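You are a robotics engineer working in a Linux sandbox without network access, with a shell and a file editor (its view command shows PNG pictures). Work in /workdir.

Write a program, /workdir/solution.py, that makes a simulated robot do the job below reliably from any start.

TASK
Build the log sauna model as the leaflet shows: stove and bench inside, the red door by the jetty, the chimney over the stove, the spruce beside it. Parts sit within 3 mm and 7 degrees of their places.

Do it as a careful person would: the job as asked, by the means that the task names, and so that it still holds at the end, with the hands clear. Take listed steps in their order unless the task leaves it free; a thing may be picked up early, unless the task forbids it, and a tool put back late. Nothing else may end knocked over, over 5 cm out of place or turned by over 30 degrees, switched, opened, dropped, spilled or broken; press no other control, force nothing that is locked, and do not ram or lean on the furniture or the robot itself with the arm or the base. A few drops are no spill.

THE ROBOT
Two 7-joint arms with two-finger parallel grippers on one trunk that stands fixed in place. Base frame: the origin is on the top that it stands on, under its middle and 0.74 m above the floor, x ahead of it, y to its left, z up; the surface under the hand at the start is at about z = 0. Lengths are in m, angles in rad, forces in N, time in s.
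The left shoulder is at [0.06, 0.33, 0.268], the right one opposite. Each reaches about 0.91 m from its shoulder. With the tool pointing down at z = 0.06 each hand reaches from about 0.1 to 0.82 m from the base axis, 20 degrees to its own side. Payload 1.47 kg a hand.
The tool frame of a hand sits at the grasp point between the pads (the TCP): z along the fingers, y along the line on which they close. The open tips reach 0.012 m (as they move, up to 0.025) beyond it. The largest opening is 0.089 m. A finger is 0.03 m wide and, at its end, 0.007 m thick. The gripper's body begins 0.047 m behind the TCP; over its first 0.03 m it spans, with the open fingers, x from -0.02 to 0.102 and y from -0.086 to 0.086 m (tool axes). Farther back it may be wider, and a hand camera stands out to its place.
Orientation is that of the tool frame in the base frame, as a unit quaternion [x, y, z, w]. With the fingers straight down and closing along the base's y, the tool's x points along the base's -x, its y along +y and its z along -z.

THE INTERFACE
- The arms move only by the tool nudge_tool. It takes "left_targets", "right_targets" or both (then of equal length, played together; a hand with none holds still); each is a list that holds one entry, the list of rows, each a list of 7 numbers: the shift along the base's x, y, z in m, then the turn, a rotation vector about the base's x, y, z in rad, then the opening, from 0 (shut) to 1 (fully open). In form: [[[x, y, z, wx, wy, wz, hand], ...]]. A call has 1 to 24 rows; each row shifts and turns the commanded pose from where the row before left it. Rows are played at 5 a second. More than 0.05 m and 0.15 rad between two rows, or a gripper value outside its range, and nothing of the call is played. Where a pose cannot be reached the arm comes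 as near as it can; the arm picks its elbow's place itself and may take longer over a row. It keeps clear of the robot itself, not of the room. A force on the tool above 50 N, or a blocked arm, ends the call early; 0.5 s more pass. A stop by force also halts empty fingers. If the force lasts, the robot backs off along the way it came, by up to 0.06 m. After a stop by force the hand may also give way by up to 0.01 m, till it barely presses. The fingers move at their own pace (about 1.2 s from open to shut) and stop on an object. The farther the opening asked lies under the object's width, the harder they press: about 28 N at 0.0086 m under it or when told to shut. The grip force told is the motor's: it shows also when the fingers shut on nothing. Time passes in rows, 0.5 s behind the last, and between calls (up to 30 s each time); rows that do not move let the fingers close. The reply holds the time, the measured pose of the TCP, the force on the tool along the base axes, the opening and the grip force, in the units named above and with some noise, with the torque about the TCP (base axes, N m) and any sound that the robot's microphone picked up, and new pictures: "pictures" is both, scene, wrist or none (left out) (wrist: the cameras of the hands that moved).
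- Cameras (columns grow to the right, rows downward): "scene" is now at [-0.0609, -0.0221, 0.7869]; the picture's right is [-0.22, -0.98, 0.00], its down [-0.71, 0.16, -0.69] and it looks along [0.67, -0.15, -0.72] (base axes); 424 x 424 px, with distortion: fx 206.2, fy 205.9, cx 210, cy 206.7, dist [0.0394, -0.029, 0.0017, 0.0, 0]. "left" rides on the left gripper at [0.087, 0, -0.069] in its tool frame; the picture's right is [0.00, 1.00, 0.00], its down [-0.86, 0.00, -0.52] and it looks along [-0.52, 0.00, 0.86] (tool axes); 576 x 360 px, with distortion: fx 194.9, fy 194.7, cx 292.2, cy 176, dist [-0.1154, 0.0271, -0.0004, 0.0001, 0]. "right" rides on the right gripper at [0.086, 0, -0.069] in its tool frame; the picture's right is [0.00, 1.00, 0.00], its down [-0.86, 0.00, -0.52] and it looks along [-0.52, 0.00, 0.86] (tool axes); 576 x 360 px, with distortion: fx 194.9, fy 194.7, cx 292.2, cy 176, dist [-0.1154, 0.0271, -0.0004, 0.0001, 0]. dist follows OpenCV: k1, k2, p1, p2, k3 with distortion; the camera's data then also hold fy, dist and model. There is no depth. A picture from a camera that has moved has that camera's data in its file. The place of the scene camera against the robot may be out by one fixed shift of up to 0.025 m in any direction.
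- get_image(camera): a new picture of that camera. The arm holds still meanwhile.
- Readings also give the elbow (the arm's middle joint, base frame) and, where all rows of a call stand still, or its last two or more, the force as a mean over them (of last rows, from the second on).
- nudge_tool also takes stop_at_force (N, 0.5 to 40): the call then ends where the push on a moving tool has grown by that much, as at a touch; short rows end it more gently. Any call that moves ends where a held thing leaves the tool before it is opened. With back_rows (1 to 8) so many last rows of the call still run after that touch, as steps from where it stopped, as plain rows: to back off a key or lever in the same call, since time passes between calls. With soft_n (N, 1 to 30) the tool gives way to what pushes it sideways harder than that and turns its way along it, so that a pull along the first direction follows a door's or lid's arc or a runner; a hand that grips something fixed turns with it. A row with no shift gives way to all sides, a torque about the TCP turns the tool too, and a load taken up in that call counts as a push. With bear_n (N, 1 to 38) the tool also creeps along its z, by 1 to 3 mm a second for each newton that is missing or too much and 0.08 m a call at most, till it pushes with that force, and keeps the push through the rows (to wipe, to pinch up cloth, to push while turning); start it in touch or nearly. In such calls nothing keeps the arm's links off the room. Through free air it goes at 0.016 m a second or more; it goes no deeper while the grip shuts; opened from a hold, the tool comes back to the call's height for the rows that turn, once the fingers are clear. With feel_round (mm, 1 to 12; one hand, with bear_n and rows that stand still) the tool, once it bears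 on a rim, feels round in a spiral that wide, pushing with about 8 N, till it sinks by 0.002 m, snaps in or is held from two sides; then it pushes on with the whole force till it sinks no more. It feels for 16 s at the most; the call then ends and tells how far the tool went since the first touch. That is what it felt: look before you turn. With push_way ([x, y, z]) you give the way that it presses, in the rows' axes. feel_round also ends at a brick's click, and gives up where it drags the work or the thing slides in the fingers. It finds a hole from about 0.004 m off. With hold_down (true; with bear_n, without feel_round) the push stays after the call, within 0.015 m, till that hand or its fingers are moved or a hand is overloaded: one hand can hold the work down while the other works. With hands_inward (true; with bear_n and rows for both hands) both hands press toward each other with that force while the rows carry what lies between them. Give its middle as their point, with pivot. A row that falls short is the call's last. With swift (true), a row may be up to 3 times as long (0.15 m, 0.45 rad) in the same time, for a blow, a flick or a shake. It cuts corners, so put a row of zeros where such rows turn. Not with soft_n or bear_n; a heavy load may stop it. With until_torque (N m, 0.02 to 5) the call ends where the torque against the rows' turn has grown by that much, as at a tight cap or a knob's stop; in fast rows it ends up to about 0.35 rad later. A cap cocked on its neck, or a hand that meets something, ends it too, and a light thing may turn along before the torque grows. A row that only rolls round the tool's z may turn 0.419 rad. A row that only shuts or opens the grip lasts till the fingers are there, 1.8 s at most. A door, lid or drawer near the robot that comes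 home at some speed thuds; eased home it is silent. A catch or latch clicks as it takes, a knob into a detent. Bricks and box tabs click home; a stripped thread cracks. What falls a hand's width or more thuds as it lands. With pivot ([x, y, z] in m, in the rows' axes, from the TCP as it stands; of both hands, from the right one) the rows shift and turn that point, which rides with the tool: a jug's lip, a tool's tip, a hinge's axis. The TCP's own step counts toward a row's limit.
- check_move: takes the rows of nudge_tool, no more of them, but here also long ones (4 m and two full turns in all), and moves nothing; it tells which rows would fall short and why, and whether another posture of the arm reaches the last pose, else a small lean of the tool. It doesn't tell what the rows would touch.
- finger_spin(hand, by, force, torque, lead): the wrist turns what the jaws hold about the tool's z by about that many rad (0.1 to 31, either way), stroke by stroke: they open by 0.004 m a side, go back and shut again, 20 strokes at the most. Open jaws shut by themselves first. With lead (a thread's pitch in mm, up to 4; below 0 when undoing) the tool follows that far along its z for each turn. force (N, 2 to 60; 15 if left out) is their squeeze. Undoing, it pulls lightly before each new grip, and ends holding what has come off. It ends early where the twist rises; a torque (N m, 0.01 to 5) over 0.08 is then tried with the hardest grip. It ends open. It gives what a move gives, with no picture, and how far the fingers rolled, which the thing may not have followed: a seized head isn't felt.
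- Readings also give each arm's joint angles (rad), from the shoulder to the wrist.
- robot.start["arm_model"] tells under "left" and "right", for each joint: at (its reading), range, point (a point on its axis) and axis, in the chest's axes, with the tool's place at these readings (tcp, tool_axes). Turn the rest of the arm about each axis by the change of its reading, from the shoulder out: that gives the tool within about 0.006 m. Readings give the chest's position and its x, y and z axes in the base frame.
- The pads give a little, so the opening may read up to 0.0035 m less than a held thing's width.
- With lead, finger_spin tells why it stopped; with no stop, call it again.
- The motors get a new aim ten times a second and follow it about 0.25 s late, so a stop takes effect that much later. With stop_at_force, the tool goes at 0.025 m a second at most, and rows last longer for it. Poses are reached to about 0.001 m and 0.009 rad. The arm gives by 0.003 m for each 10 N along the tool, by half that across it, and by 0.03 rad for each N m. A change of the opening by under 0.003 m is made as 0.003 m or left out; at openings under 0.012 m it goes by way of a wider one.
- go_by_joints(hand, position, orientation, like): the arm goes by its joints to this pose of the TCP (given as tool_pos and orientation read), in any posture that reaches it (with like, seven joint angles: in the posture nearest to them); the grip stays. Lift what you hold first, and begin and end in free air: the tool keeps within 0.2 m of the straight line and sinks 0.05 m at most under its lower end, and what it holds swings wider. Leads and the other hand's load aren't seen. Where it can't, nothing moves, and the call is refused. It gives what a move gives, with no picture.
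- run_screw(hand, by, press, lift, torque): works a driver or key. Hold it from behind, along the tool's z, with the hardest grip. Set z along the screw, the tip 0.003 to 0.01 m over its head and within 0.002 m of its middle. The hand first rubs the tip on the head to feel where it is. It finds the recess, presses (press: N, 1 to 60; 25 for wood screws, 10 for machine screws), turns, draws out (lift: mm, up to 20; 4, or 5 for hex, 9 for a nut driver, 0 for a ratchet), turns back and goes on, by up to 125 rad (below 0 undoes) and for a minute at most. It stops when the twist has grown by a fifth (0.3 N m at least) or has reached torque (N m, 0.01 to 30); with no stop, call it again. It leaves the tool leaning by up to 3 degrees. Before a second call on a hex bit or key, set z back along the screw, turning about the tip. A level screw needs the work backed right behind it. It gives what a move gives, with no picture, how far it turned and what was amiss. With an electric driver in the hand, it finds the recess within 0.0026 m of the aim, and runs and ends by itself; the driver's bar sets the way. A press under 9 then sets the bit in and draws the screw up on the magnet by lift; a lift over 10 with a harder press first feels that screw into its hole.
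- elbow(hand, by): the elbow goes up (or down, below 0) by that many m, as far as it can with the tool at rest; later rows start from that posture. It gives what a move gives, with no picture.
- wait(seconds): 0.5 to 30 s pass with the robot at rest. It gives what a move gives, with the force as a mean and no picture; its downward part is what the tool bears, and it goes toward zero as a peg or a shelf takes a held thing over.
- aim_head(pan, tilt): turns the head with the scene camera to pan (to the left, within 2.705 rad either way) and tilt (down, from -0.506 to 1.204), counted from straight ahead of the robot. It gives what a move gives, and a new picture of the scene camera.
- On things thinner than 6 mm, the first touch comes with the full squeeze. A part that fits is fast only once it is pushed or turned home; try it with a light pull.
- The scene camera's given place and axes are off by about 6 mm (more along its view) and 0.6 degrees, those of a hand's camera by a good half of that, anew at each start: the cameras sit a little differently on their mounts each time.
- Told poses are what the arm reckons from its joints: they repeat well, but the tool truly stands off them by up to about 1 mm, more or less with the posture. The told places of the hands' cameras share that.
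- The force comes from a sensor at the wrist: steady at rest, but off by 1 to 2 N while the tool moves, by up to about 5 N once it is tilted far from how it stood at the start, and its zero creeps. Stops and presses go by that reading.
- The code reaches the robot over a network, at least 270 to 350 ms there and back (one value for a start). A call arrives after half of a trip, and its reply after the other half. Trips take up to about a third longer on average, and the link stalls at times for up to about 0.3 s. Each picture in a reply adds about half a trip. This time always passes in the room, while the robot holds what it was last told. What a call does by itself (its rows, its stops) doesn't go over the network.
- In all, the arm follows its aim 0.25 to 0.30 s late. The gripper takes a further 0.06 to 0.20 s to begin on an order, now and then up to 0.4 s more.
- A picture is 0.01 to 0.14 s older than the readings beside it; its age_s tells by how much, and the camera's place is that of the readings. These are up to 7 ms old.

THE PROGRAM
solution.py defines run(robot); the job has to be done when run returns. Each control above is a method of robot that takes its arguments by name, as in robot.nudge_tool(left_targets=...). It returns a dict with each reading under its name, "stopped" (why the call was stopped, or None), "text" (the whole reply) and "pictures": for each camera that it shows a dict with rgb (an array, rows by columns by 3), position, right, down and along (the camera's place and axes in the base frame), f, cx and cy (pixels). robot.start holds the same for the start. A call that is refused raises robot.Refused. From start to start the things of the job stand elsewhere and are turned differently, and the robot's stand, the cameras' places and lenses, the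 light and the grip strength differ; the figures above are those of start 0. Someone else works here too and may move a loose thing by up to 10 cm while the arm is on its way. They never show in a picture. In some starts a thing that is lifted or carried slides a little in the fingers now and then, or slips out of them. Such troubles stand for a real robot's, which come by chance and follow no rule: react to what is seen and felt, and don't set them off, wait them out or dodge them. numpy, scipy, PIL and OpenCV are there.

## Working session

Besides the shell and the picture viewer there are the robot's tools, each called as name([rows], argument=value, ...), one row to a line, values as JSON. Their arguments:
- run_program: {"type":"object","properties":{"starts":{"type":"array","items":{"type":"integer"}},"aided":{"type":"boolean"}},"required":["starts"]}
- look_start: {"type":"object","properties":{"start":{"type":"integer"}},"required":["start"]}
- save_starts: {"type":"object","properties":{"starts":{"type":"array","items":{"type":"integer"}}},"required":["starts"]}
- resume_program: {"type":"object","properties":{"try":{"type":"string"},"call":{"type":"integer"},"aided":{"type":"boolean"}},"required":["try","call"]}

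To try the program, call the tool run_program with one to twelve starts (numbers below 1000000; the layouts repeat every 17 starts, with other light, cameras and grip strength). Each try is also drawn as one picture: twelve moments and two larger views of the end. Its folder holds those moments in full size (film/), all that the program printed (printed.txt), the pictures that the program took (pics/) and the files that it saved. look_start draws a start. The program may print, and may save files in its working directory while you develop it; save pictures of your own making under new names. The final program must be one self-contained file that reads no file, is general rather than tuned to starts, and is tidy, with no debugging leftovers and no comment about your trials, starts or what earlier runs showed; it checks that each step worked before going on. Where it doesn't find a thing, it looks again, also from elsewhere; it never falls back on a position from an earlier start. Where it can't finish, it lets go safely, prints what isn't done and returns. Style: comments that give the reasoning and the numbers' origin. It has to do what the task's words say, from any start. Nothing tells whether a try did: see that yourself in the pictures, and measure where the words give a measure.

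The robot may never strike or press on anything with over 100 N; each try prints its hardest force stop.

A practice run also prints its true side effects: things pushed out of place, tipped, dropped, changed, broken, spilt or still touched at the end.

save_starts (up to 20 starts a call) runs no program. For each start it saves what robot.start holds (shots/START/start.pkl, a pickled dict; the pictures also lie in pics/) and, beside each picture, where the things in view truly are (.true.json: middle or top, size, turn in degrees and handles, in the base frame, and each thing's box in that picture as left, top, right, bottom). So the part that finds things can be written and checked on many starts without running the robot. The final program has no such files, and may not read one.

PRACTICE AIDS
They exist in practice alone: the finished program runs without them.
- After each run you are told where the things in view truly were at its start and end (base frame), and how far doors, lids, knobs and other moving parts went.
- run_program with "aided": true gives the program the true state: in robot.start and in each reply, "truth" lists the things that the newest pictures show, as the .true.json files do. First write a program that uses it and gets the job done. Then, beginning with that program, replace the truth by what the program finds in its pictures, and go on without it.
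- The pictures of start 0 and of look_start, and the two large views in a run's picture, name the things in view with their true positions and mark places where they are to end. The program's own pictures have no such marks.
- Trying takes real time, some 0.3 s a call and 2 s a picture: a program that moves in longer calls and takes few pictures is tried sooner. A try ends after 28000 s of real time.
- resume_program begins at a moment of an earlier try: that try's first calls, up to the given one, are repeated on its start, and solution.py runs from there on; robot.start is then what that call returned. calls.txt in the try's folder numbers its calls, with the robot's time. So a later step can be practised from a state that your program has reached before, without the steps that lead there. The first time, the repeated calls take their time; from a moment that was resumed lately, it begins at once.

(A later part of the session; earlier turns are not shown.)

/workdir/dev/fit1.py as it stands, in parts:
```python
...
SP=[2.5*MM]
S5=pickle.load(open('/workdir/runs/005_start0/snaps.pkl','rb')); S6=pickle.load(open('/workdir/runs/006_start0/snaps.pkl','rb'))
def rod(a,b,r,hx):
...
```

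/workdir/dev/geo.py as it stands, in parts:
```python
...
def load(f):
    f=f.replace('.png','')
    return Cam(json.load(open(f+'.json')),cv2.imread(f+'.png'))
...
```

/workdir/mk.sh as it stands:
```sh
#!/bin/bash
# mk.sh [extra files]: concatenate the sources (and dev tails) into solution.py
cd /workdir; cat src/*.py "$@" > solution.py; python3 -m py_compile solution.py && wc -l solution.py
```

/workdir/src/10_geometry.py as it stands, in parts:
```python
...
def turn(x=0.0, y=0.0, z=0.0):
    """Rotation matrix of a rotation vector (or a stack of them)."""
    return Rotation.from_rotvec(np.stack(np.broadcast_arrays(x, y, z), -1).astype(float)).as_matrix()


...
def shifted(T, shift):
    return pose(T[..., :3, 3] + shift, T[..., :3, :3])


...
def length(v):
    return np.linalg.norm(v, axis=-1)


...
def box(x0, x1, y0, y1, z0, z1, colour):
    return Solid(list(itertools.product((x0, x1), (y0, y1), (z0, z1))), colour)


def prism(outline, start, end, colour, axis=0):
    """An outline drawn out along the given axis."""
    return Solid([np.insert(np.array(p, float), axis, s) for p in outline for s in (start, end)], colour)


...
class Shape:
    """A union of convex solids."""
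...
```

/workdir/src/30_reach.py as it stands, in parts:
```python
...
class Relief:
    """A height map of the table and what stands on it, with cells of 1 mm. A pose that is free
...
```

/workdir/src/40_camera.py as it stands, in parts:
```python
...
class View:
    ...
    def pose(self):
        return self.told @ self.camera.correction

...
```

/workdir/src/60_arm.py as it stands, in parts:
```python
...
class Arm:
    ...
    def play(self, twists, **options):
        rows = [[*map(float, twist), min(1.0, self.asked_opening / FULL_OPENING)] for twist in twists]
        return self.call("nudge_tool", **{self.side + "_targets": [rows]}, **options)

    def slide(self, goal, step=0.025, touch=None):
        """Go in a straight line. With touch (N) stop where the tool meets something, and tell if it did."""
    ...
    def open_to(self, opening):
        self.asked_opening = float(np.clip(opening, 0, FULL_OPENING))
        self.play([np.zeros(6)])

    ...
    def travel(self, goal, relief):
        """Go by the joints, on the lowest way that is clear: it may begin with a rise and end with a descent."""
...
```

run_program(starts=[12], aided=true)

```text
start 12: the program ran to its end; ended at 121 s after 66 calls; force stops 0; side effects: none; picture: runs/009_start12/film.png
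truly, at the start (base frame, m): sauna plinth middle [0.564, -0.458, 0.015], turned -178.0 degrees; model stove middle [0.714, -0.899, 0.011], turned -75.0 degrees; model sauna bench middle [0.628, -0.782, 0.025], turned -54.0 degrees; door log middle [0.657, -0.226, 0.019], turned 88.0 degrees; long log middle [0.613, -0.225, 0.019], turned 88.0 degrees; short log middle [0.71, -0.728, 0.007], turned -104.0 degrees; short log middle [0.607, -0.676, 0.019], turned 90.0 degrees; door log middle [0.569, -0.223, 0.019], turned 88.0 degrees; long log middle [0.525, -0.221, 0.019], turned 88.0 degrees; short log middle [0.561, -0.676, 0.019], turned 90.0 degrees; short log middle [0.515, -0.676, 0.019], turned 90.0 degrees; door log middle [0.481, -0.22, 0.019], turned 88.0 degrees; long log middle [0.437, -0.218, 0.019], turned 88.0 degrees; model gable middle [0.469, -0.676, 0.03], turned 90.0 degrees; model gable middle [0.36, -0.6, 0.007], turned -104.0 degrees; model roof middle [0.458, -0.889, 0.039], turned -149.0 degrees
truly, at the end (base frame, m): sauna plinth middle [0.564, -0.458, 0.015], turned -178.0 degrees; model stove middle [0.714, -0.899, 0.011], turned -75.0 degrees; model sauna bench middle [0.628, -0.782, 0.025], turned -54.0 degrees; door log middle [0.657, -0.226, 0.019], turned 88.0 degrees; long log middle [0.613, -0.225, 0.019], turned 88.0 degrees; short log middle [0.71, -0.728, 0.007], turned -104.0 degrees; short log middle [0.607, -0.676, 0.019], turned 90.0 degrees; door log middle [0.569, -0.223, 0.019], turned 88.0 degrees; long log middle [0.525, -0.221, 0.019], turned 88.0 degrees; short log middle [0.561, -0.676, 0.019], turned 90.0 degrees; short log middle [0.515, -0.676, 0.019], turned 90.0 degrees; door log middle [0.481, -0.22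, 0.019], turned 88.0 degrees; long log middle [0.437, -0.218, 0.019], turned 88.0 degrees; model gable middle [0.469, -0.676, 0.03], turned 90.0 degrees; model gable middle [0.36, -0.6, 0.007], turned -104.0 degrees; model roof middle [0.458, -0.889, 0.039], turned -149.0 degrees
survey left 13.8 13 [0.5603 0.55   0.2103] [-0.14   0.044 -0.295  2.189  0.197  0.527 -0.377]
survey left 18.3 17 [0.4705 0.4499 0.1892] [-0.248 -0.098 -0.037  2.267 -0.003  0.967 -0.141]
survey left 23.1 22 [0.56   0.3494 0.21  ] [-0.126 -0.108  0.084  2.365  0.037  0.485 -0.049]
survey left 27.7 26 [0.4706 0.2498 0.1899] [ 1.750e-01 -1.260e-01  2.100e-02  2.293e+00 -2.000e-03  9.720e-01
  9.800e-02]
survey left 32.4 30 [0.56   0.15   0.2098] [ 0.241 -0.005  0.12   2.246 -0.152  0.515  0.311]
survey left 39.2 37 [0.4705 0.0501 0.1899] [ 0.567  0.126  0.033  2.004 -0.005  1.011  0.305]
survey left 43.4 41 [ 0.5599 -0.0496  0.2099] [ 0.654  0.304  0.03   1.838 -0.246  0.639  0.524]
trouble no clear way for the arm
trouble no clear way for the arm
trouble no clear way for the arm
trouble no clear way for the arm
survey right 56.3 54 [ 0.4702 -0.05    0.19  ] [ 0.49   0.127  0.115  2.    -0.023  1.016  0.318]
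survey right 61.3 60 [ 0.5599 -0.15    0.2102] [ 0.365 -0.007 -0.005  2.248 -0.152  0.511  0.302]
survey right 65.8 65 [ 0.4698 -0.2498  0.1899] [ 0.288 -0.126 -0.093  2.292 -0.014  0.977  0.105]
survey right 70.3 69 [ 0.56   -0.3504  0.21  ] [ 0.052 -0.11  -0.094  2.367 -0.005  0.483 -0.017]
survey right 75.4 75 [ 0.4699 -0.45    0.1902] [-0.23  -0.094 -0.052  2.26  -0.009  0.979 -0.136]
survey right 79.9 80 [ 0.56   -0.55    0.2099] [-0.295  0.044 -0.138  2.189  0.187  0.529 -0.368]
survey right 84.4 86 [ 0.4699 -0.6501  0.1905] [-0.675  0.202  0.01   1.902  0.002  1.038 -0.339]
survey right 89.2 91 [ 0.56   -0.7502  0.2099] [-0.761  0.389  0.033  1.716  0.213  0.679 -0.525]
survey right 93.9 97 [ 0.4689 -0.8514  0.1902] [-0.901  0.742 -0.01   1.086  0.007  1.319 -0.457]
survey right 98.5 103 [ 0.4871 -0.8595  0.2097] [-0.939  0.489  0.002  1.559  0.271  0.756 -0.654]
plinth right 105.8 111 [ 0.5646 -0.4583  0.15  ] [-0.197  0.251 -0.056  1.958  0.016  0.934  1.888]
plinth right 109.5 115 [ 0.5644 -0.458   0.15  ] [-0.239  0.25  -0.009  1.962  0.     0.93   0.705]
plinth right 113.4 120 [ 0.5642 -0.4581  0.15  ] [-0.298  0.248  0.054  1.963 -0.017  0.929 -0.688]
plinth right 117.1 124 [ 0.5641 -0.4583  0.1497] [-0.258  0.248  0.009  1.963 -0.002  0.927 -1.901]
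```

```bash
cd /workdir && cat > dev/sheet.py <<'E'
import sys,pickle,cv2,numpy as np
d=pickle.load(open(sys.argv[1]+'/snaps.pkl','rb')); sn=d['snaps'] if isinstance(d,dict) else d
idx=[int(a) for a in sys.argv[2].split(',')] if len(sys.argv)>2 and sys.argv[2]!='-' else range(len(sn))
sc=float(sys.argv[3]) if len(sys.argv)>3 else 0.8
ims=[]
for i in idx:
    im=cv2.resize(sn[i]['pic']['rgb'][:,:,::-1],None,fx=sc,fy=sc,interpolation=cv2.INTER_CUBIC); cv2.putText(im,f"{i} {sn[i]['tag']}",(5,18),0,0.6,(0,255,255),2); ims.append(im)
n=max(1,1900//ims[0].shape[1])
while len(ims)%n: ims.append(ims[0]*0)
cv2.imwrite('v/a.png',np.vstack([np.hstack(ims[i:i+n]) for i in range(0,len(ims),n)]))
E
python3 dev/sheet.py runs/009_start12 -
```

```text
(no output)
```

View /workdir/v/a.png

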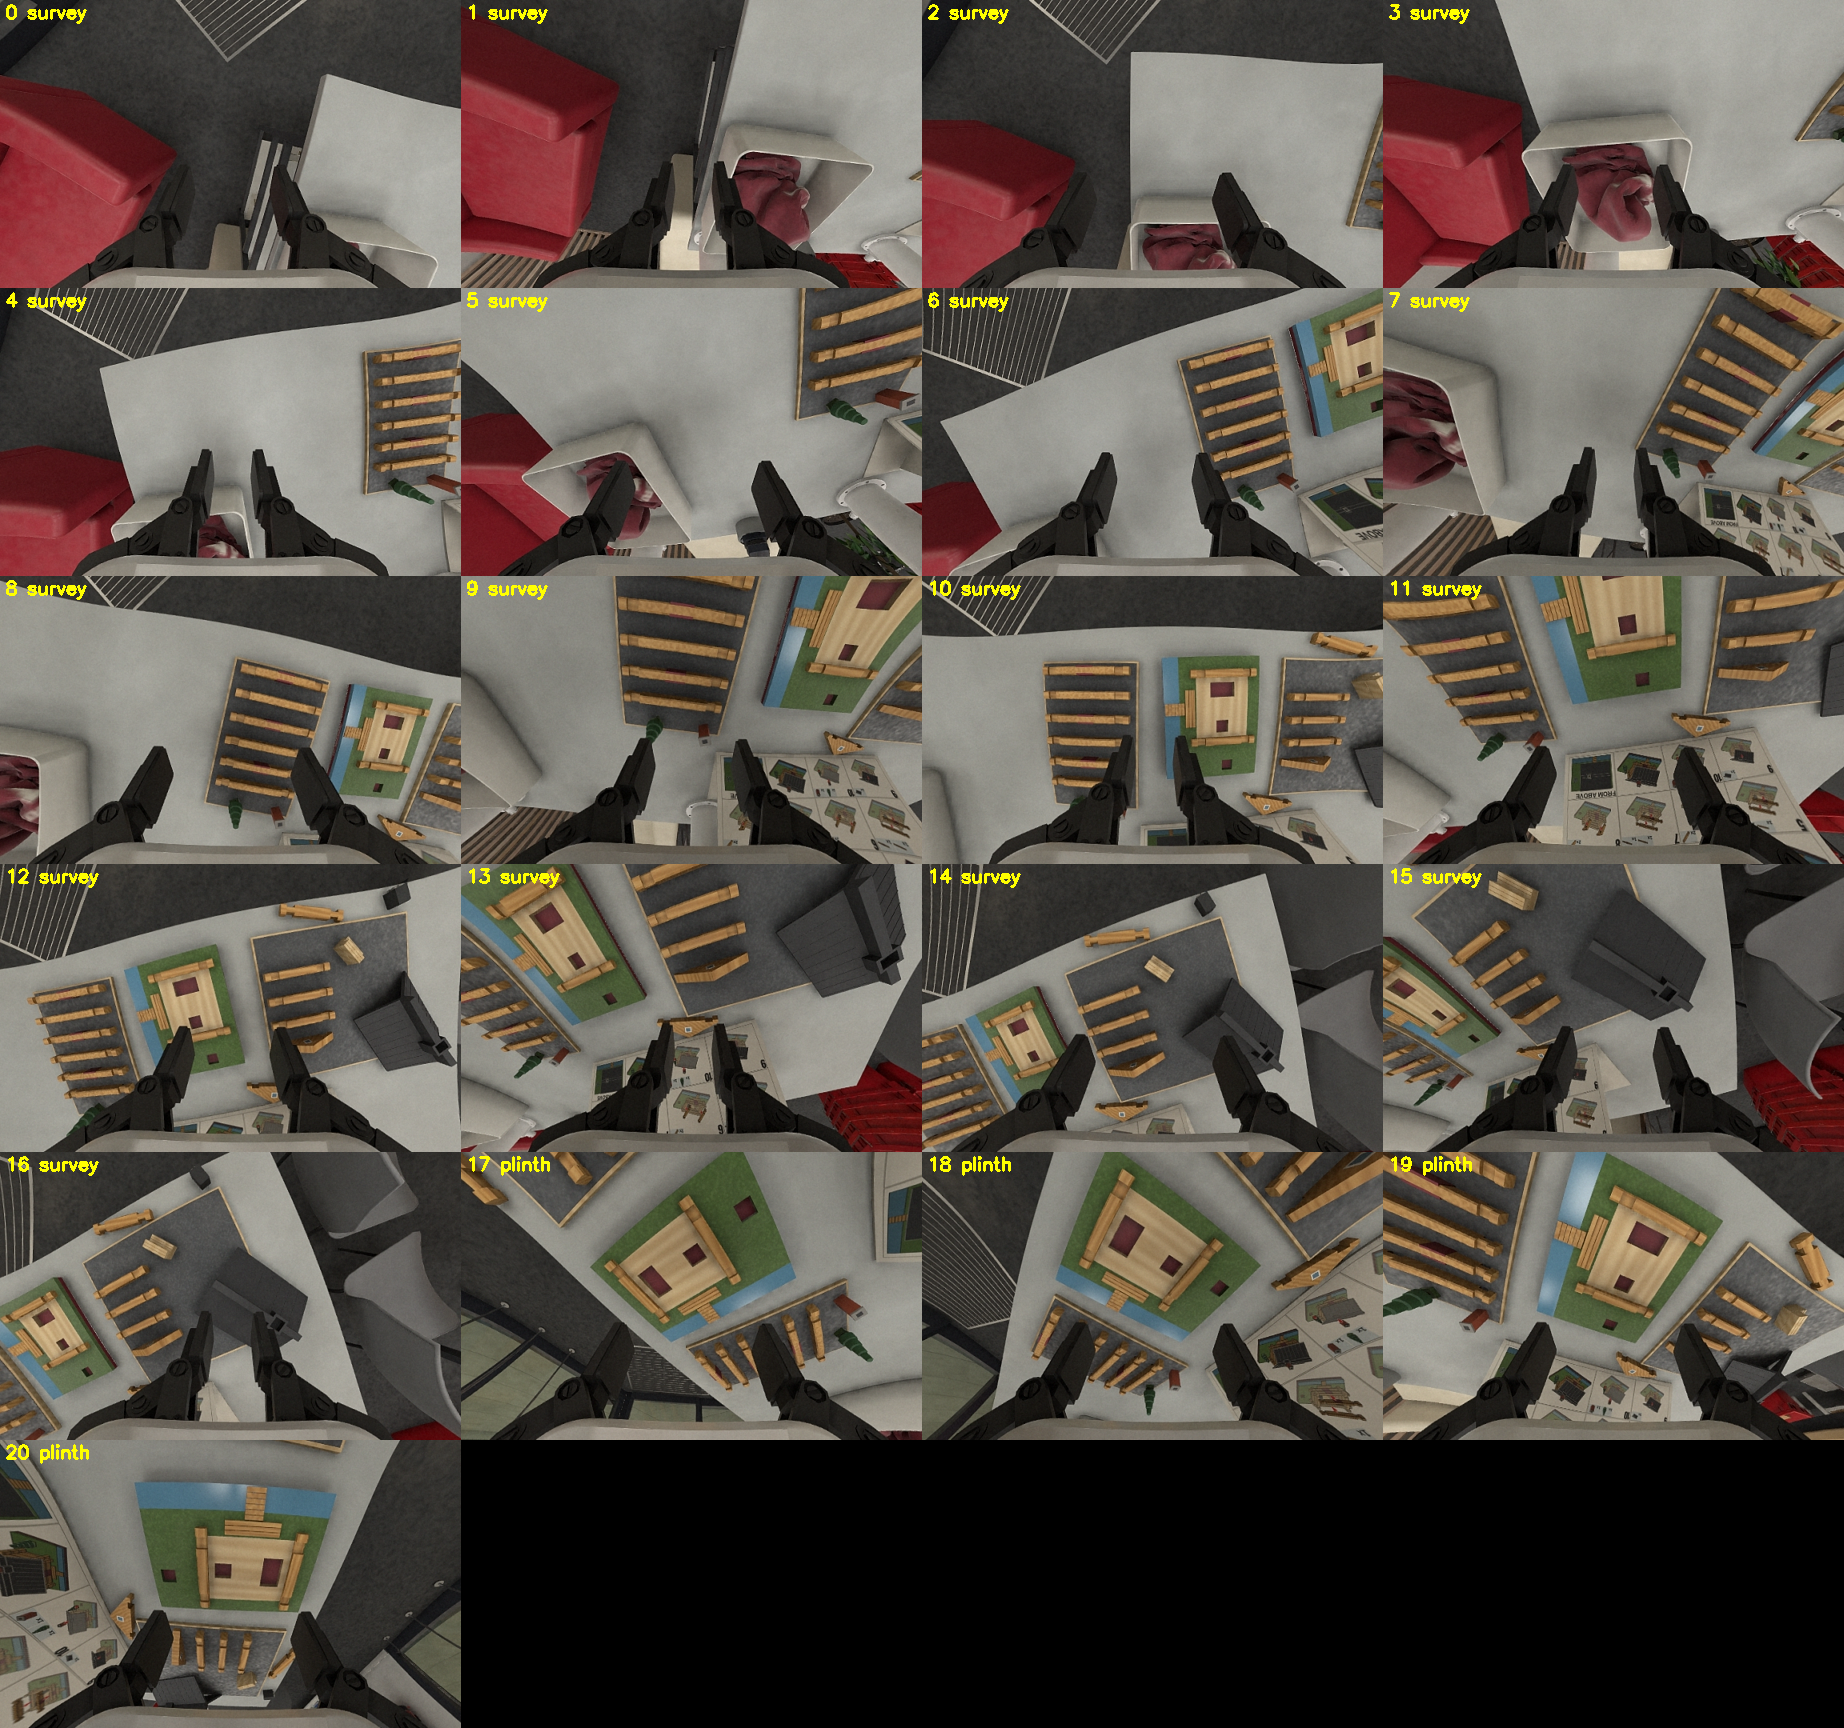

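```bash
cd /workdir && cat > dev/collect.py <<'E'
import pickle, time
def hand_pose(position, yaw, pitch=0.0):
    """Fingers down, camera toward yaw; pitch tilts the fingers toward the camera's side."""
    return pose(position, turn(z=yaw) @ turn(y=-pitch) @ np.diag([1.0, -1, -1]))
def run(robot):
    snaps=[]; t0=time.time()
    arms={s:Arm(robot,s) for s in ('left','right')}
    wall=SimpleNamespace(shape=Shape([prism([(160,0),(160,265),(195,265),(350,0)],-750,450,'x',axis=1),box(300,800,-1100,900,0,90,'x')]),pose=np.eye(4))
    relief=Relief([wall])
    pl=[t for t in robot.start['truth'] if 'plinth' in t['name']][0]['centre']
    truth=[]
    def snap(a,tag):
        r=a.play([np.zeros(6)],pictures='wrist')
        snaps.append(dict(tag=tag,hand=a.side,pic=r['pictures'][a.side],r={k:v for k,v in r.items() if k not in('pictures','text')}))
    def park(a):
        s=1 if a.side=='left' else -1
        a.travel(hand_pose([0.3,s*0.72,0.35],s*1.0),relief)
    def view(a,p,pitch,tag):
        a.asked_opening=(0.089,0.06,0.03)[len(snaps)%3]
        d=p-a.chain.shoulder; d[:2]*=min(1,0.68/length(d[:2])); p=a.chain.shoulder+d
        try: a.travel(hand_pose(p,0.5*np.arctan2(d[1],d[0]),pitch),relief)
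        except Trouble as e: print('trouble',e,p); return
        a.open_to(a.asked_opening)
        snap(a,tag)
    for a in arms.values():
        a.slide(shifted(a.pose,[0,0,max(0,0.34-a.pose[2,3])]))
    park(arms['right'])
    ys=pl[1]+np.array([0.42,0.30,0.18,0.06,-0.06,-0.18,-0.30,-0.40,-0.5])
    for side,high in (('left',(0.45,0.25,0.05)),('right',(-0.15,-0.42,-0.7))):
        a=arms[side]
        for y in high: view(a,np.array([0.52,y,0.33]),0.15,'high')
        for k,y in list(enumerate(ys))[::1 if side=='left' else -1]:
            if (y>0)==(side=='left'):
                view(a,np.array([0.47,y,0.19]) if k%2 else np.array([0.56,y,0.21]),0.0 if k%2 else 0.4,'survey')
        a.open_to(0.089)
        if abs(pl[1]-a.chain.shoulder[1])<0.52:
          for yaw in (-1.7,0,1.7):
            az=np.arctan2(pl[1]-a.chain.shoulder[1],pl[0]-a.chain.shoulder[0])
            try: a.travel(hand_pose([pl[0],pl[1],0.15],yaw+az),relief)
            except Trouble as e: print('trouble',e); continue
            snap(a,'plinth')
        if side=='left': park(a)
    pickle.dump(dict(snaps=snaps,start=robot.start),open('snaps.pkl','wb'))
E
./mk.sh dev/collect.py; df -h /workdir | tail -1
```

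```text
705 solution.py
/dev/vda        252G  1.7G   80G   2% /
```

run_program(starts=[17,18,19,20,22,24,26,28,29,32,33,23], aided=true)

```text
start 17: the program ran to its end; ended at 122 s after 63 calls; force stops 0; side effects: none; picture: runs/010_start17/film.png
truly, at the start (base frame, m): sauna plinth middle [0.486, -0.16, 0.015], turned 87.0 degrees; model stove middle [0.671, -0.539, 0.027], turned -178.0 degrees; model sauna bench middle [0.621, -0.489, 0.025], turned 103.0 degrees; door log middle [0.67, 0.085, 0.019], turned 90.0 degrees; long log middle [0.626, 0.085, 0.019], turned 90.0 degrees; short log middle [0.648, -0.331, 0.019], turned -83.0 degrees; short log middle [0.601, -0.376, 0.019], turned 91.0 degrees; door log middle [0.582, 0.085, 0.019], turned 90.0 degrees; long log middle [0.538, 0.085, 0.019], turned 90.0 degrees; short log middle [0.555, -0.377, 0.019], turned 91.0 degrees; short log middle [0.509, -0.378, 0.019], turned 91.0 degrees; door log middle [0.494, 0.085, 0.019], turned 90.0 degrees; long log middle [0.45, 0.085, 0.019], turned 90.0 degrees; model gable middle [0.463, -0.379, 0.03], turned 91.0 degrees; model gable middle [0.417, -0.38, 0.03], turned 91.0 degrees; model roof middle [0.39, -0.57, 0.035], turned 88.0 degrees
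truly, at the end (base frame, m): sauna plinth middle [0.486, -0.16, 0.015], turned 87.0 degrees; model stove middle [0.671, -0.539, 0.027], turned -178.0 degrees; model sauna bench middle [0.621, -0.489, 0.025], turned 103.0 degrees; door log middle [0.67, 0.085, 0.019], turned 90.0 degrees; long log middle [0.626, 0.085, 0.019], turned 90.0 degrees; short log middle [0.648, -0.331, 0.019], turned -83.0 degrees; short log middle [0.601, -0.376, 0.019], turned 91.0 degrees; door log middle [0.582, 0.085, 0.019], turned 90.0 degrees; long log middle [0.538, 0.085, 0.019], turned 90.0 degrees; short log middle [0.555, -0.377, 0.019], turned 91.0 degrees; short log middle [0.509, -0.378, 0.019], turned 91.0 degrees; door log middle [0.494, 0.085, 0.019], turned 90.0 degrees; long log middle [0.45, 0.085, 0.019], turned 90.0 degrees; model gable middle [0.463, -0.379, 0.03], turned 91.0 degrees; model gable middle [0.417, -0.38, 0.03], turned 91.0 degrees; model roof middle [0.39, -0.57, 0.035], turned 88.0 degrees

start 18: the program ran to its end; ended at 105 s after 57 calls; force stops 0; side effects: none; picture: runs/010_start18/film.png
truly, at the start (base frame, m): sauna plinth middle [0.568, -0.457, 0.015], turned -19.0 degrees; model sauna bench middle [0.696, -0.84, 0.022], turned 65.0 degrees; door log middle [0.67, -0.215, 0.019], turned 90.0 degrees; long log middle [0.626, -0.215, 0.019], turned 90.0 degrees; short log middle [0.678, -0.718, 0.019], turned -53.0 degrees; short log middle [0.607, -0.676, 0.019], turned 90.0 degrees; door log middle [0.582, -0.215, 0.019], turned 90.0 degrees; long log middle [0.538, -0.215, 0.019], turned 90.0 degrees; short log middle [0.561, -0.676, 0.019], turned 90.0 degrees; short log middle [0.515, -0.676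, 0.019], turned 90.0 degrees; door log middle [0.494, -0.215, 0.019], turned 90.0 degrees; long log middle [0.45, -0.215, 0.019], turned 90.0 degrees; model gable middle [0.469, -0.676, 0.03], turned 90.0 degrees; model gable middle [0.423, -0.676, 0.03], turned 90.0 degrees; model roof middle [0.475, -0.924, 0.035], turned 166.0 degrees; model chimney middle [0.405, -0.26, 0.03], turned 90.0 degrees
truly, at the end (base frame, m): sauna plinth middle [0.568, -0.457, 0.015], turned -19.0 degrees; model stove middle [0.604, -0.909, 0.027], turned -91.0 degrees; model sauna bench middle [0.696, -0.84, 0.022], turned 65.0 degrees; door log middle [0.67, -0.215, 0.019], turned 90.0 degrees; long log middle [0.626, -0.215, 0.019], turned 90.0 degrees; short log middle [0.678, -0.718, 0.019], turned -53.0 degrees; short log middle [0.607, -0.676, 0.019], turned 90.0 degrees; door log middle [0.582, -0.215, 0.019], turned 90.0 degrees; long log middle [0.538, -0.215, 0.019], turned 90.0 degrees; short log middle [0.561, -0.676, 0.019], turned 90.0 degrees; short log middle [0.515, -0.676, 0.019], turned 90.0 degrees; door log middle [0.494, -0.215, 0.019], turned 90.0 degrees; long log middle [0.45, -0.215, 0.019], turned 90.0 degrees; model gable middle [0.469, -0.676, 0.03], turned 90.0 degrees; model gable middle [0.423, -0.676, 0.03], turned 90.0 degrees; model roof middle [0.475, -0.924, 0.035], turned 166.0 degrees

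start 19: the program ran to its end; ended at 112 s after 57 calls; force stops 0; side effects: none; picture: runs/010_start19/film.png
truly, at the start (base frame, m): sauna plinth middle [0.589, -0.444, 0.015], turned -15.0 degrees; model stove middle [0.722, -0.874, 0.011], turned 13.0 degrees; model sauna bench middle [0.622, -0.782, 0.025], turned 100.0 degrees; door log middle [0.67, -0.215, 0.019], turned 90.0 degrees; long log middle [0.626, -0.215, 0.019], turned 90.0 degrees; short log middle [0.653, -0.676, 0.019], turned 90.0 degrees; short log middle [0.607, -0.676, 0.019], turned 90.0 degrees; door log middle [0.582, -0.215, 0.019], turned 90.0 degrees; long log middle [0.538, -0.215, 0.019], turned 90.0 degrees; short log middle [0.561, -0.676, 0.019], turned 90.0 degrees; short log middle [0.515, -0.676, 0.019], turned 90.0 degrees; door log middle [0.494, -0.215, 0.019], turned 90.0 degrees; long log middle [0.45, -0.215, 0.019], turned 90.0 degrees; model gable middle [0.469, -0.676, 0.03], turned 90.0 degrees; model gable middle [0.423, -0.676, 0.03], turned 90.0 degrees; model chimney middle [0.405, -0.26, 0.03], turned 90.0 degrees
truly, at the end (base frame, m): sauna plinth middle [0.589, -0.444, 0.015], turned -15.0 degrees; model stove middle [0.722, -0.874, 0.011], turned 13.0 degrees; model sauna bench middle [0.622, -0.782, 0.025], turned 100.0 degrees; door log middle [0.67, -0.215, 0.019], turned 90.0 degrees; long log middle [0.626, -0.215, 0.019], turned 90.0 degrees; short log middle [0.653, -0.676, 0.019], turned 90.0 degrees; short log middle [0.607, -0.676, 0.019], turned 90.0 degrees; door log middle [0.582, -0.215, 0.019], turned 90.0 degrees; long log middle [0.538, -0.215, 0.019], turned 90.0 degrees; short log middle [0.561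, -0.676, 0.019], turned 90.0 degrees; short log middle [0.515, -0.676, 0.019], turned 90.0 degrees; door log middle [0.494, -0.215, 0.019], turned 90.0 degrees; long log middle [0.45, -0.215, 0.019], turned 90.0 degrees; model gable middle [0.469, -0.676, 0.03], turned 90.0 degrees; model gable middle [0.423, -0.676, 0.03], turned 90.0 degrees; model roof middle [0.47, -0.867, 0.039], turned -41.0 degrees

start 20: the program ran to its end; ended at 123 s after 63 calls; force stops 0; side effects: none; picture: runs/010_start20/film.png
truly, at the start (base frame, m): sauna plinth middle [0.536, -0.151, 0.015], turned 3.0 degrees; model stove middle [0.73, -0.578, 0.011], turned -168.0 degrees; model sauna bench middle [0.644, -0.525, 0.025], turned 91.0 degrees; door log middle [0.657, 0.088, 0.019], turned 94.0 degrees; long log middle [0.613, 0.085, 0.019], turned 94.0 degrees; short log middle [0.675, -0.434, 0.019], turned 109.0 degrees; short log middle [0.61, -0.377, 0.019], turned 91.0 degrees; door log middle [0.569, 0.082, 0.019], turned 94.0 degrees; long log middle [0.525, 0.078, 0.019], turned 94.0 degrees; short log middle [0.564, -0.377, 0.019], turned 91.0 degrees; short log middle [0.518, -0.377, 0.019], turned 91.0 degrees; door log middle [0.481, 0.075, 0.019], turned 94.0 degrees; long log middle [0.437, 0.072, 0.019], turned 94.0 degrees; model gable middle [0.472, -0.378, 0.03], turned 91.0 degrees; model gable middle [0.426, -0.378, 0.03], turned 91.0 degrees; model roof middle [0.432, -0.61, 0.035], turned -175.0 degrees
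truly, at the end (base frame, m): sauna plinth middle [0.536, -0.151, 0.015], turned 3.0 degrees; model stove middle [0.73, -0.578, 0.011], turned -168.0 degrees; model sauna bench middle [0.644, -0.525, 0.025], turned 91.0 degrees; door log middle [0.657, 0.088, 0.019], turned 94.0 degrees; long log middle [0.613, 0.085, 0.019], turned 94.0 degrees; short log middle [0.675, -0.434, 0.019], turned 109.0 degrees; short log middle [0.61, -0.377, 0.019], turned 91.0 degrees; door log middle [0.569, 0.082, 0.019], turned 94.0 degrees; long log middle [0.525, 0.078, 0.019], turned 94.0 degrees; short log middle [0.564, -0.377, 0.019], turned 91.0 degrees; short log middle [0.518, -0.377, 0.019], turned 91.0 degrees; door log middle [0.481, 0.075, 0.019], turned 94.0 degrees; long log middle [0.437, 0.072, 0.019], turned 94.0 degrees; model gable middle [0.472, -0.378, 0.03], turned 91.0 degrees; model gable middle [0.426, -0.378, 0.03], turned 91.0 degrees; model roof middle [0.432, -0.61, 0.035], turned -175.0 degrees

start 22: the program ran to its end; ended at 116 s after 63 calls; force stops 0; side effects: none; picture: runs/010_start22/film.png
truly, at the start (base frame, m): sauna plinth middle [0.55, -0.098, 0.015], turned 89.0 degrees; model stove middle [0.64, -0.545, 0.027], turned 90.0 degrees; model sauna bench middle [0.661, -0.489, 0.025], turned 160.0 degrees; door log middle [0.66, 0.142, 0.019], turned 92.0 degrees; long log middle [0.616, 0.14, 0.019], turned 92.0 degrees; short log middle [0.651, -0.376, 0.019], turned 79.0 degrees; short log middle [0.607, -0.326, 0.019], turned 90.0 degrees; door log middle [0.572, 0.138, 0.019], turned 92.0 degrees; long log middle [0.528, 0.137, 0.019], turned 92.0 degrees; short log middle [0.561, -0.326,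 0.019], turned 90.0 degrees; short log middle [0.515, -0.326, 0.019], turned 90.0 degrees; door log middle [0.484, 0.135, 0.019], turned 92.0 degrees; long log middle [0.44, 0.133, 0.019], turned 92.0 degrees; model gable middle [0.469, -0.326, 0.03], turned 90.0 degrees; model gable middle [0.423, -0.326, 0.03], turned 90.0 degrees; model roof middle [0.467, -0.52, 0.039], turned 28.0 degrees
truly, at the end (base frame, m): sauna plinth middle [0.55, -0.098, 0.015], turned 89.0 degrees; model stove middle [0.64, -0.545, 0.027], turned 90.0 degrees; model sauna bench middle [0.661, -0.489, 0.025], turned 160.0 degrees; door log middle [0.66, 0.142, 0.019], turned 92.0 degrees; long log middle [0.616, 0.14, 0.019], turned 92.0 degrees; short log middle [0.651, -0.376, 0.019], turned 79.0 degrees; short log middle [0.607, -0.326, 0.019], turned 90.0 degrees; door log middle [0.572, 0.138, 0.019], turned 92.0 degrees; long log middle [0.528, 0.137, 0.019], turned 92.0 degrees; short log middle [0.561, -0.326, 0.019], turned 90.0 degrees; short log middle [0.515, -0.326, 0.019], turned 90.0 degrees; door log middle [0.484, 0.135, 0.019], turned 92.0 degrees; long log middle [0.44, 0.133, 0.019], turned 92.0 degrees; model gable middle [0.469, -0.326, 0.03], turned 90.0 degrees; model gable middle [0.423, -0.326, 0.03], turned 90.0 degrees; model roof middle [0.467, -0.52, 0.039], turned 28.0 degrees

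start 24: the program ran to its end; ended at 121 s after 63 calls; force stops 0; side effects: none; picture: runs/010_start24/film.png
truly, at the start (base frame, m): sauna plinth middle [0.47, 0.131, 0.015], turned 90.0 degrees; model stove middle [0.688, -0.344, 0.018], turned -41.0 degrees; model sauna bench middle [0.701, -0.27, 0.021], turned -70.0 degrees; door log middle [0.683, 0.4, 0.018], turned -115.0 degrees; long log middle [0.618, 0.372, 0.019], turned 89.0 degrees; short log middle [0.696, -0.023, 0.016], turned -127.0 degrees; short log middle [0.602, -0.059, 0.019], turned -79.0 degrees; door log middle [0.574, 0.372, 0.019], turned 89.0 degrees; long log middle [0.53, 0.373, 0.019], turned 89.0 degrees; short log middle [0.561, -0.076, 0.019], turned 90.0 degrees; short log middle [0.515, -0.076, 0.019], turned 90.0 degrees; door log middle [0.486, 0.373, 0.019], turned 89.0 degrees; long log middle [0.442, 0.374, 0.019], turned 89.0 degrees; model gable middle [0.469, -0.076, 0.03], turned 90.0 degrees; model gable middle [0.423, -0.076, 0.03], turned 90.0 degrees; model roof middle [0.43, -0.307, 0.035], turned 170.0 degrees
truly, at the end (base frame, m): sauna plinth middle [0.47, 0.131, 0.015], turned 90.0 degrees; model stove middle [0.688, -0.344, 0.018], turned -41.0 degrees; model sauna bench middle [0.701, -0.27, 0.021], turned -70.0 degrees; door log middle [0.683, 0.4, 0.018], turned -115.0 degrees; long log middle [0.618, 0.372, 0.019], turned 89.0 degrees; short log middle [0.696, -0.023, 0.016], turned -127.0 degrees; short log middle [0.602, -0.059, 0.019], turned -79.0 degrees; door log middle [0.574, 0.372, 0.019], turned 89.0 degrees; long log middle [0.53, 0.373, 0.019], turned 89.0 degrees; short log middle [0.561, -0.076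, 0.019], turned 90.0 degrees; short log middle [0.515, -0.076, 0.019], turned 90.0 degrees; door log middle [0.486, 0.373, 0.019], turned 89.0 degrees; long log middle [0.442, 0.374, 0.019], turned 89.0 degrees; model gable middle [0.469, -0.076, 0.03], turned 90.0 degrees; model gable middle [0.423, -0.076, 0.03], turned 90.0 degrees; model roof middle [0.43, -0.307, 0.035], turned 170.0 degrees

start 26: the program ran to its end; ended at 107 s after 57 calls; force stops 0; side effects: none; picture: runs/010_start26/film.png
truly, at the start (base frame, m): sauna plinth middle [0.579, -0.156, 0.015], turned 27.0 degrees; model stove middle [0.613, -0.591, 0.027], turned -52.0 degrees; model sauna bench middle [0.658, -0.52, 0.025], turned 58.0 degrees; door log middle [0.67, 0.085, 0.019], turned 90.0 degrees; long log middle [0.626, 0.085, 0.019], turned 90.0 degrees; short log middle [0.71, -0.379, 0.007], turned -92.0 degrees; short log middle [0.607, -0.376, 0.019], turned 90.0 degrees; door log middle [0.582, 0.085, 0.019], turned 90.0 degrees; long log middle [0.538, 0.085, 0.019], turned 90.0 degrees; short log middle [0.561, -0.376, 0.019], turned 90.0 degrees; short log middle [0.515, -0.376, 0.019], turned 90.0 degrees; door log middle [0.494, 0.085, 0.019], turned 90.0 degrees; long log middle [0.45, 0.085, 0.019], turned 90.0 degrees; model gable middle [0.469, -0.376, 0.03], turned 90.0 degrees; model gable middle [0.423, -0.376, 0.03], turned 90.0 degrees; model roof middle [0.457, -0.57, 0.039], turned 66.0 degrees
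truly, at the end (base frame, m): sauna plinth middle [0.579, -0.156, 0.015], turned 27.0 degrees; model stove middle [0.613, -0.591, 0.027], turned -52.0 degrees; model sauna bench middle [0.658, -0.52, 0.025], turned 58.0 degrees; door log middle [0.67, 0.085, 0.019], turned 90.0 degrees; long log middle [0.626, 0.085, 0.019], turned 90.0 degrees; short log middle [0.71, -0.379, 0.007], turned -92.0 degrees; short log middle [0.607, -0.376, 0.019], turned 90.0 degrees; door log middle [0.582, 0.085, 0.019], turned 90.0 degrees; long log middle [0.538, 0.085, 0.019], turned 90.0 degrees; short log middle [0.561, -0.376, 0.019], turned 90.0 degrees; short log middle [0.515, -0.376, 0.019], turned 90.0 degrees; door log middle [0.494, 0.085, 0.019], turned 90.0 degrees; long log middle [0.45, 0.085, 0.019], turned 90.0 degrees; model gable middle [0.469, -0.376, 0.03], turned 90.0 degrees; model gable middle [0.423, -0.376, 0.03], turned 90.0 degrees; model roof middle [0.457, -0.57, 0.039], turned 66.0 degrees
trouble no clear way for the arm
trouble no clear way for the arm
trouble no clear way for the arm

start 28: the program ran to its end; ended at 107 s after 57 calls; force stops 0; side effects: none; picture: runs/010_start28/film.png
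truly, at the start (base frame, m): sauna plinth middle [0.594, -0.145, 0.015], turned 172.0 degrees; model stove middle [0.673, -0.565, 0.027], turned -24.0 degrees; model sauna bench middle [0.666, -0.476, 0.025], turned -148.0 degrees; door log middle [0.73, 0.078, 0.01], turned 103.0 degrees; long log middle [0.626, 0.085, 0.019], turned 90.0 degrees; short log middle [0.653, -0.376, 0.019], turned 90.0 degrees; short log middle [0.607, -0.376, 0.019], turned 90.0 degrees; door log middle [0.582, 0.085, 0.019], turned 90.0 degrees; long log middle [0.538, 0.085, 0.019], turned 90.0 degrees; short log middle [0.561, -0.376, 0.019], turned 90.0 degrees; short log middle [0.515, -0.376, 0.019], turned 90.0 degrees; door log middle [0.494, 0.085, 0.019], turned 90.0 degrees; long log middle [0.45, 0.085, 0.019], turned 90.0 degrees; model gable middle [0.469, -0.376, 0.03], turned 90.0 degrees; model gable middle [0.419, -0.401, 0.03], turned -70.0 degrees; model roof middle [0.502, -0.613, 0.039], turned -109.0 degrees
truly, at the end (base frame, m): sauna plinth middle [0.594, -0.145, 0.015], turned 172.0 degrees; model stove middle [0.673, -0.565, 0.027], turned -24.0 degrees; model sauna bench middle [0.666, -0.476, 0.025], turned -148.0 degrees; door log middle [0.73, 0.078, 0.01], turned 103.0 degrees; long log middle [0.626, 0.085, 0.019], turned 90.0 degrees; short log middle [0.653, -0.376, 0.019], turned 90.0 degrees; short log middle [0.607, -0.376, 0.019], turned 90.0 degrees; door log middle [0.582, 0.085, 0.019], turned 90.0 degrees; long log middle [0.538, 0.085, 0.019], turned 90.0 degrees; short log middle [0.561, -0.376, 0.019], turned 90.0 degrees; short log middle [0.515, -0.376, 0.019], turned 90.0 degrees; door log middle [0.494, 0.085, 0.019],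 turned 90.0 degrees; long log middle [0.45, 0.085, 0.019], turned 90.0 degrees; model gable middle [0.469, -0.376, 0.03], turned 90.0 degrees; model gable middle [0.419, -0.401, 0.03], turned -70.0 degrees; model roof middle [0.502, -0.613, 0.039], turned -109.0 degrees
trouble no clear way for the arm
trouble no clear way for the arm
trouble no clear way for the arm

start 29: the program ran to its end; ended at 102 s after 57 calls; force stops 0; side effects: none; picture: runs/010_start29/film.png
truly, at the start (base frame, m): sauna plinth middle [0.564, -0.458, 0.015], turned -178.0 degrees; model stove middle [0.714, -0.899, 0.011], turned -75.0 degrees; model sauna bench middle [0.628, -0.782, 0.025], turned -54.0 degrees; door log middle [0.657, -0.226, 0.019], turned 88.0 degrees; long log middle [0.613, -0.225, 0.019], turned 88.0 degrees; short log middle [0.71, -0.728, 0.007], turned -104.0 degrees; short log middle [0.607, -0.676, 0.019], turned 90.0 degrees; door log middle [0.569, -0.223, 0.019], turned 88.0 degrees; long log middle [0.525, -0.221, 0.019], turned 88.0 degrees; short log middle [0.561, -0.676, 0.019], turned 90.0 degrees; short log middle [0.515, -0.676, 0.019], turned 90.0 degrees; door log middle [0.481, -0.22, 0.019], turned 88.0 degrees; long log middle [0.437, -0.218, 0.019], turned 88.0 degrees; model gable middle [0.469, -0.676, 0.03], turned 90.0 degrees; model roof middle [0.458, -0.889, 0.039], turned -149.0 degrees; model chimney middle [0.382, -0.277, 0.03], turned -71.0 degrees
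truly, at the end (base frame, m): sauna plinth middle [0.564, -0.458, 0.015], turned -178.0 degrees; model stove middle [0.714, -0.899, 0.011], turned -75.0 degrees; model sauna bench middle [0.628, -0.782, 0.025], turned -54.0 degrees; door log middle [0.657, -0.226, 0.019], turned 88.0 degrees; long log middle [0.613, -0.225, 0.019], turned 88.0 degrees; short log middle [0.71, -0.728, 0.007], turned -104.0 degrees; short log middle [0.607, -0.676, 0.019], turned 90.0 degrees; door log middle [0.569, -0.223, 0.019], turned 88.0 degrees; long log middle [0.525, -0.221, 0.019], turned 88.0 degrees; short log middle [0.561, -0.676, 0.019], turned 90.0 degrees; short log middle [0.515, -0.676, 0.019], turned 90.0 degrees; door log middle [0.481, -0.22, 0.019], turned 88.0 degrees; long log middle [0.437, -0.218, 0.019], turned 88.0 degrees; model gable middle [0.469, -0.676, 0.03], turned 90.0 degrees; model gable middle [0.36, -0.6, 0.007], turned -104.0 degrees; model roof middle [0.458, -0.889, 0.039], turned -149.0 degrees

start 32: the program ran to its end; ended at 108 s after 57 calls; force stops 0; side effects: none; picture: runs/010_start32/film.png
truly, at the start (base frame, m): sauna plinth middle [0.484, -0.459, 0.015], turned 90.0 degrees; model stove middle [0.602, -0.866, 0.027], turned -151.0 degrees; model sauna bench middle [0.728, -0.802, 0.012], turned 173.0 degrees; door log middle [0.69, -0.237, 0.018], turned -67.0 degrees; long log middle [0.626, -0.215, 0.019], turned 90.0 degrees; short log middle [0.665, -0.611, 0.019], turned 89.0 degrees; short log middle [0.607, -0.676, 0.019], turned 90.0 degrees; door log middle [0.582, -0.215, 0.019], turned 90.0 degrees; long log middle [0.538, -0.215, 0.019], turned 90.0 degrees; short log middle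 [0.561, -0.676, 0.019], turned 90.0 degrees; short log middle [0.515, -0.676, 0.019], turned 90.0 degrees; door log middle [0.494, -0.215, 0.019], turned 90.0 degrees; long log middle [0.45, -0.215, 0.019], turned 90.0 degrees; model gable middle [0.469, -0.676, 0.03], turned 90.0 degrees; model gable middle [0.423, -0.676, 0.03], turned 90.0 degrees; model roof middle [0.404, -0.868, 0.037], turned 33.0 degrees
truly, at the end (base frame, m): sauna plinth middle [0.484, -0.459, 0.015], turned 90.0 degrees; model stove middle [0.602, -0.866, 0.027], turned -151.0 degrees; model sauna bench middle [0.728, -0.802, 0.012], turned 173.0 degrees; door log middle [0.69, -0.237, 0.018], turned -67.0 degrees; long log middle [0.626, -0.215, 0.019], turned 90.0 degrees; short log middle [0.665, -0.611, 0.019], turned 89.0 degrees; short log middle [0.607, -0.676, 0.019], turned 90.0 degrees; door log middle [0.582, -0.215, 0.019], turned 90.0 degrees; long log middle [0.538, -0.215, 0.019], turned 90.0 degrees; short log middle [0.561, -0.676, 0.019], turned 90.0 degrees; short log middle [0.515, -0.676, 0.019], turned 90.0 degrees; door log middle [0.494, -0.215, 0.019], turned 90.0 degrees; long log middle [0.45, -0.215, 0.019], turned 90.0 degrees; model gable middle [0.469, -0.676, 0.03], turned 90.0 degrees; model gable middle [0.423, -0.676, 0.03], turned 90.0 degrees; model roof middle [0.404, -0.868, 0.037], turned 33.0 degrees

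start 33: the program ran to its end; ended at 108 s after 57 calls; force stops 0; side effects: none; picture: runs/010_start33/film.png
truly, at the start (base frame, m): sauna plinth middle [0.54, -0.454, 0.015], turned 96.0 degrees; model sauna bench middle [0.617, -0.771, 0.025], turned 67.0 degrees; door log middle [0.67, -0.215, 0.019], turned 90.0 degrees; long log middle [0.626, -0.215, 0.019], turned 90.0 degrees; short log middle [0.695, -0.716, 0.016], turned -61.0 degrees; short log middle [0.607, -0.676, 0.019], turned 90.0 degrees; door log middle [0.582, -0.215, 0.019], turned 90.0 degrees; long log middle [0.538, -0.215, 0.019], turned 90.0 degrees; short log middle [0.561, -0.676, 0.019], turned 90.0 degrees; short log middle [0.515, -0.676, 0.019], turned 90.0 degrees; door log middle [0.494, -0.215, 0.019], turned 90.0 degrees; long log middle [0.45, -0.215, 0.019], turned 90.0 degrees; model gable middle [0.469, -0.676, 0.03], turned 90.0 degrees; model roof middle [0.391, -0.868, 0.035], turned 160.0 degrees; model chimney middle [0.405, -0.26, 0.03], turned 90.0 degrees; model spruce middle [0.405, -0.175, 0.043], turned 90.0 degrees
truly, at the end (base frame, m): sauna plinth middle [0.54, -0.454, 0.015], turned 96.0 degrees; model stove middle [0.71, -0.886, 0.018], turned 175.0 degrees; model sauna bench middle [0.617, -0.771, 0.025], turned 67.0 degrees; door log middle [0.67, -0.215, 0.019], turned 90.0 degrees; long log middle [0.626, -0.215, 0.019], turned 90.0 degrees; short log middle [0.695, -0.716, 0.016], turned -61.0 degrees; short log middle [0.607, -0.676, 0.019], turned 90.0 degrees; door log middle [0.582, -0.215, 0.019], turned 90.0 degrees; long log middle [0.538, -0.215, 0.019], turned 90.0 degrees; short log middle [0.561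, -0.676, 0.019], turned 90.0 degrees; short log middle [0.515, -0.676, 0.019], turned 90.0 degrees; door log middle [0.494, -0.215, 0.019], turned 90.0 degrees; long log middle [0.45, -0.215, 0.019], turned 90.0 degrees; model gable middle [0.469, -0.676, 0.03], turned 90.0 degrees; model gable middle [0.36, -0.689, 0.009], turned 85.0 degrees; model roof middle [0.391, -0.868, 0.035], turned 160.0 degrees

start 23: the program ran to its end; ended at 105 s after 57 calls; force stops 0; side effects: none; picture: runs/010_start23/film.png
truly, at the start (base frame, m): sauna plinth middle [0.46, -0.363, 0.015], turned -91.0 degrees; model stove middle [0.668, -0.813, 0.027], turned -113.0 degrees; model sauna bench middle [0.606, -0.781, 0.025], turned 87.0 degrees; door log middle [0.668, -0.116, 0.019], turned 93.0 degrees; long log middle [0.624, -0.118, 0.019], turned 93.0 degrees; short log middle [0.663, -0.541, 0.019], turned 84.0 degrees; short log middle [0.607, -0.576, 0.019], turned 90.0 degrees; door log middle [0.58, -0.12, 0.019], turned 93.0 degrees; long log middle [0.536, -0.122, 0.019], turned 93.0 degrees; short log middle [0.561, -0.576, 0.019], turned 90.0 degrees; short log middle [0.515, -0.576, 0.019], turned 90.0 degrees; door log middle [0.492, -0.124, 0.019], turned 93.0 degrees; long log middle [0.448, -0.126, 0.019], turned 93.0 degrees; model gable middle [0.469, -0.576, 0.03], turned 90.0 degrees; model gable middle [0.406, -0.598, 0.03], turned -56.0 degrees; model roof middle [0.448, -0.782, 0.037], turned 93.0 degrees
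truly, at the end (base frame, m): sauna plinth middle [0.46, -0.363, 0.015], turned -91.0 degrees; model stove middle [0.668, -0.813, 0.027], turned -113.0 degrees; model sauna bench middle [0.606, -0.781, 0.025], turned 87.0 degrees; door log middle [0.668, -0.116, 0.019], turned 93.0 degrees; long log middle [0.624, -0.118, 0.019], turned 93.0 degrees; short log middle [0.663, -0.541, 0.019], turned 84.0 degrees; short log middle [0.607, -0.576, 0.019], turned 90.0 degrees; door log middle [0.58, -0.12, 0.019], turned 93.0 degrees; long log middle [0.536, -0.122, 0.019], turned 93.0 degrees; short log middle [0.561, -0.576, 0.019], turned 90.0 degrees; short log middle [0.515, -0.576, 0.019], turned 90.0 degrees; door log middle [0.492, -0.124, 0.019], turned 93.0 degrees; long log middle [0.448, -0.126, 0.019], turned 93.0 degrees; model gable middle [0.469, -0.576, 0.03], turned 90.0 degrees; model gable middle [0.406, -0.598, 0.03], turned -56.0 degrees; model roof middle [0.448, -0.782, 0.037], turned 93.0 degrees
```

```bash
cd /workdir
ls -la --time-style=full-iso runs/010_*/snaps.pkl | awk '{print $7,$9}'; python3 - <<'E'
import pickle,cv2,numpy as np
ims=[]
for s in (17,18,19,20,22,23,24,26,28,29,32,33):
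    d=pickle.load(open(f'runs/010_start{s}/snaps.pkl','rb'))
    pl=[t for t in d['start']['truth'] if 'plinth' in t['name']][0]['centre']
    c=[x for x in d['snaps'] if x['tag']=='high']
    x=min(c,key=lambda x:abs(x['pic']['position'][1]-pl[1]))
    im=x['pic']['rgb'][:,:,::-1].copy(); cv2.putText(im,str(s),(5,20),0,0.7,(0,255,255),2); ims.append(im)
cv2.imwrite('v/a.png',np.vstack([np.hstack(ims[i:i+3]) for i in range(0,12,3)]))
E
```

```text
18:48:49.794259599 runs/010_start17/snaps.pkl
18:48:37.582259016 runs/010_start18/snaps.pkl
18:49:27.122261384 runs/010_start19/snaps.pkl
18:50:11.078263485 runs/010_start20/snaps.pkl
18:49:36.666261840 runs/010_start22/snaps.pkl
18:49:50.918262522 runs/010_start23/snaps.pkl
18:50:02.706263085 runs/010_start24/snaps.pkl
18:49:07.438260443 runs/010_start26/snaps.pkl
18:49:46.786262324 runs/010_start28/snaps.pkl
18:48:36.730258975 runs/010_start29/snaps.pkl
18:48:42.846259267 runs/010_start32/snaps.pkl
18:49:19.470261018 runs/010_start33/snaps.pkl
```

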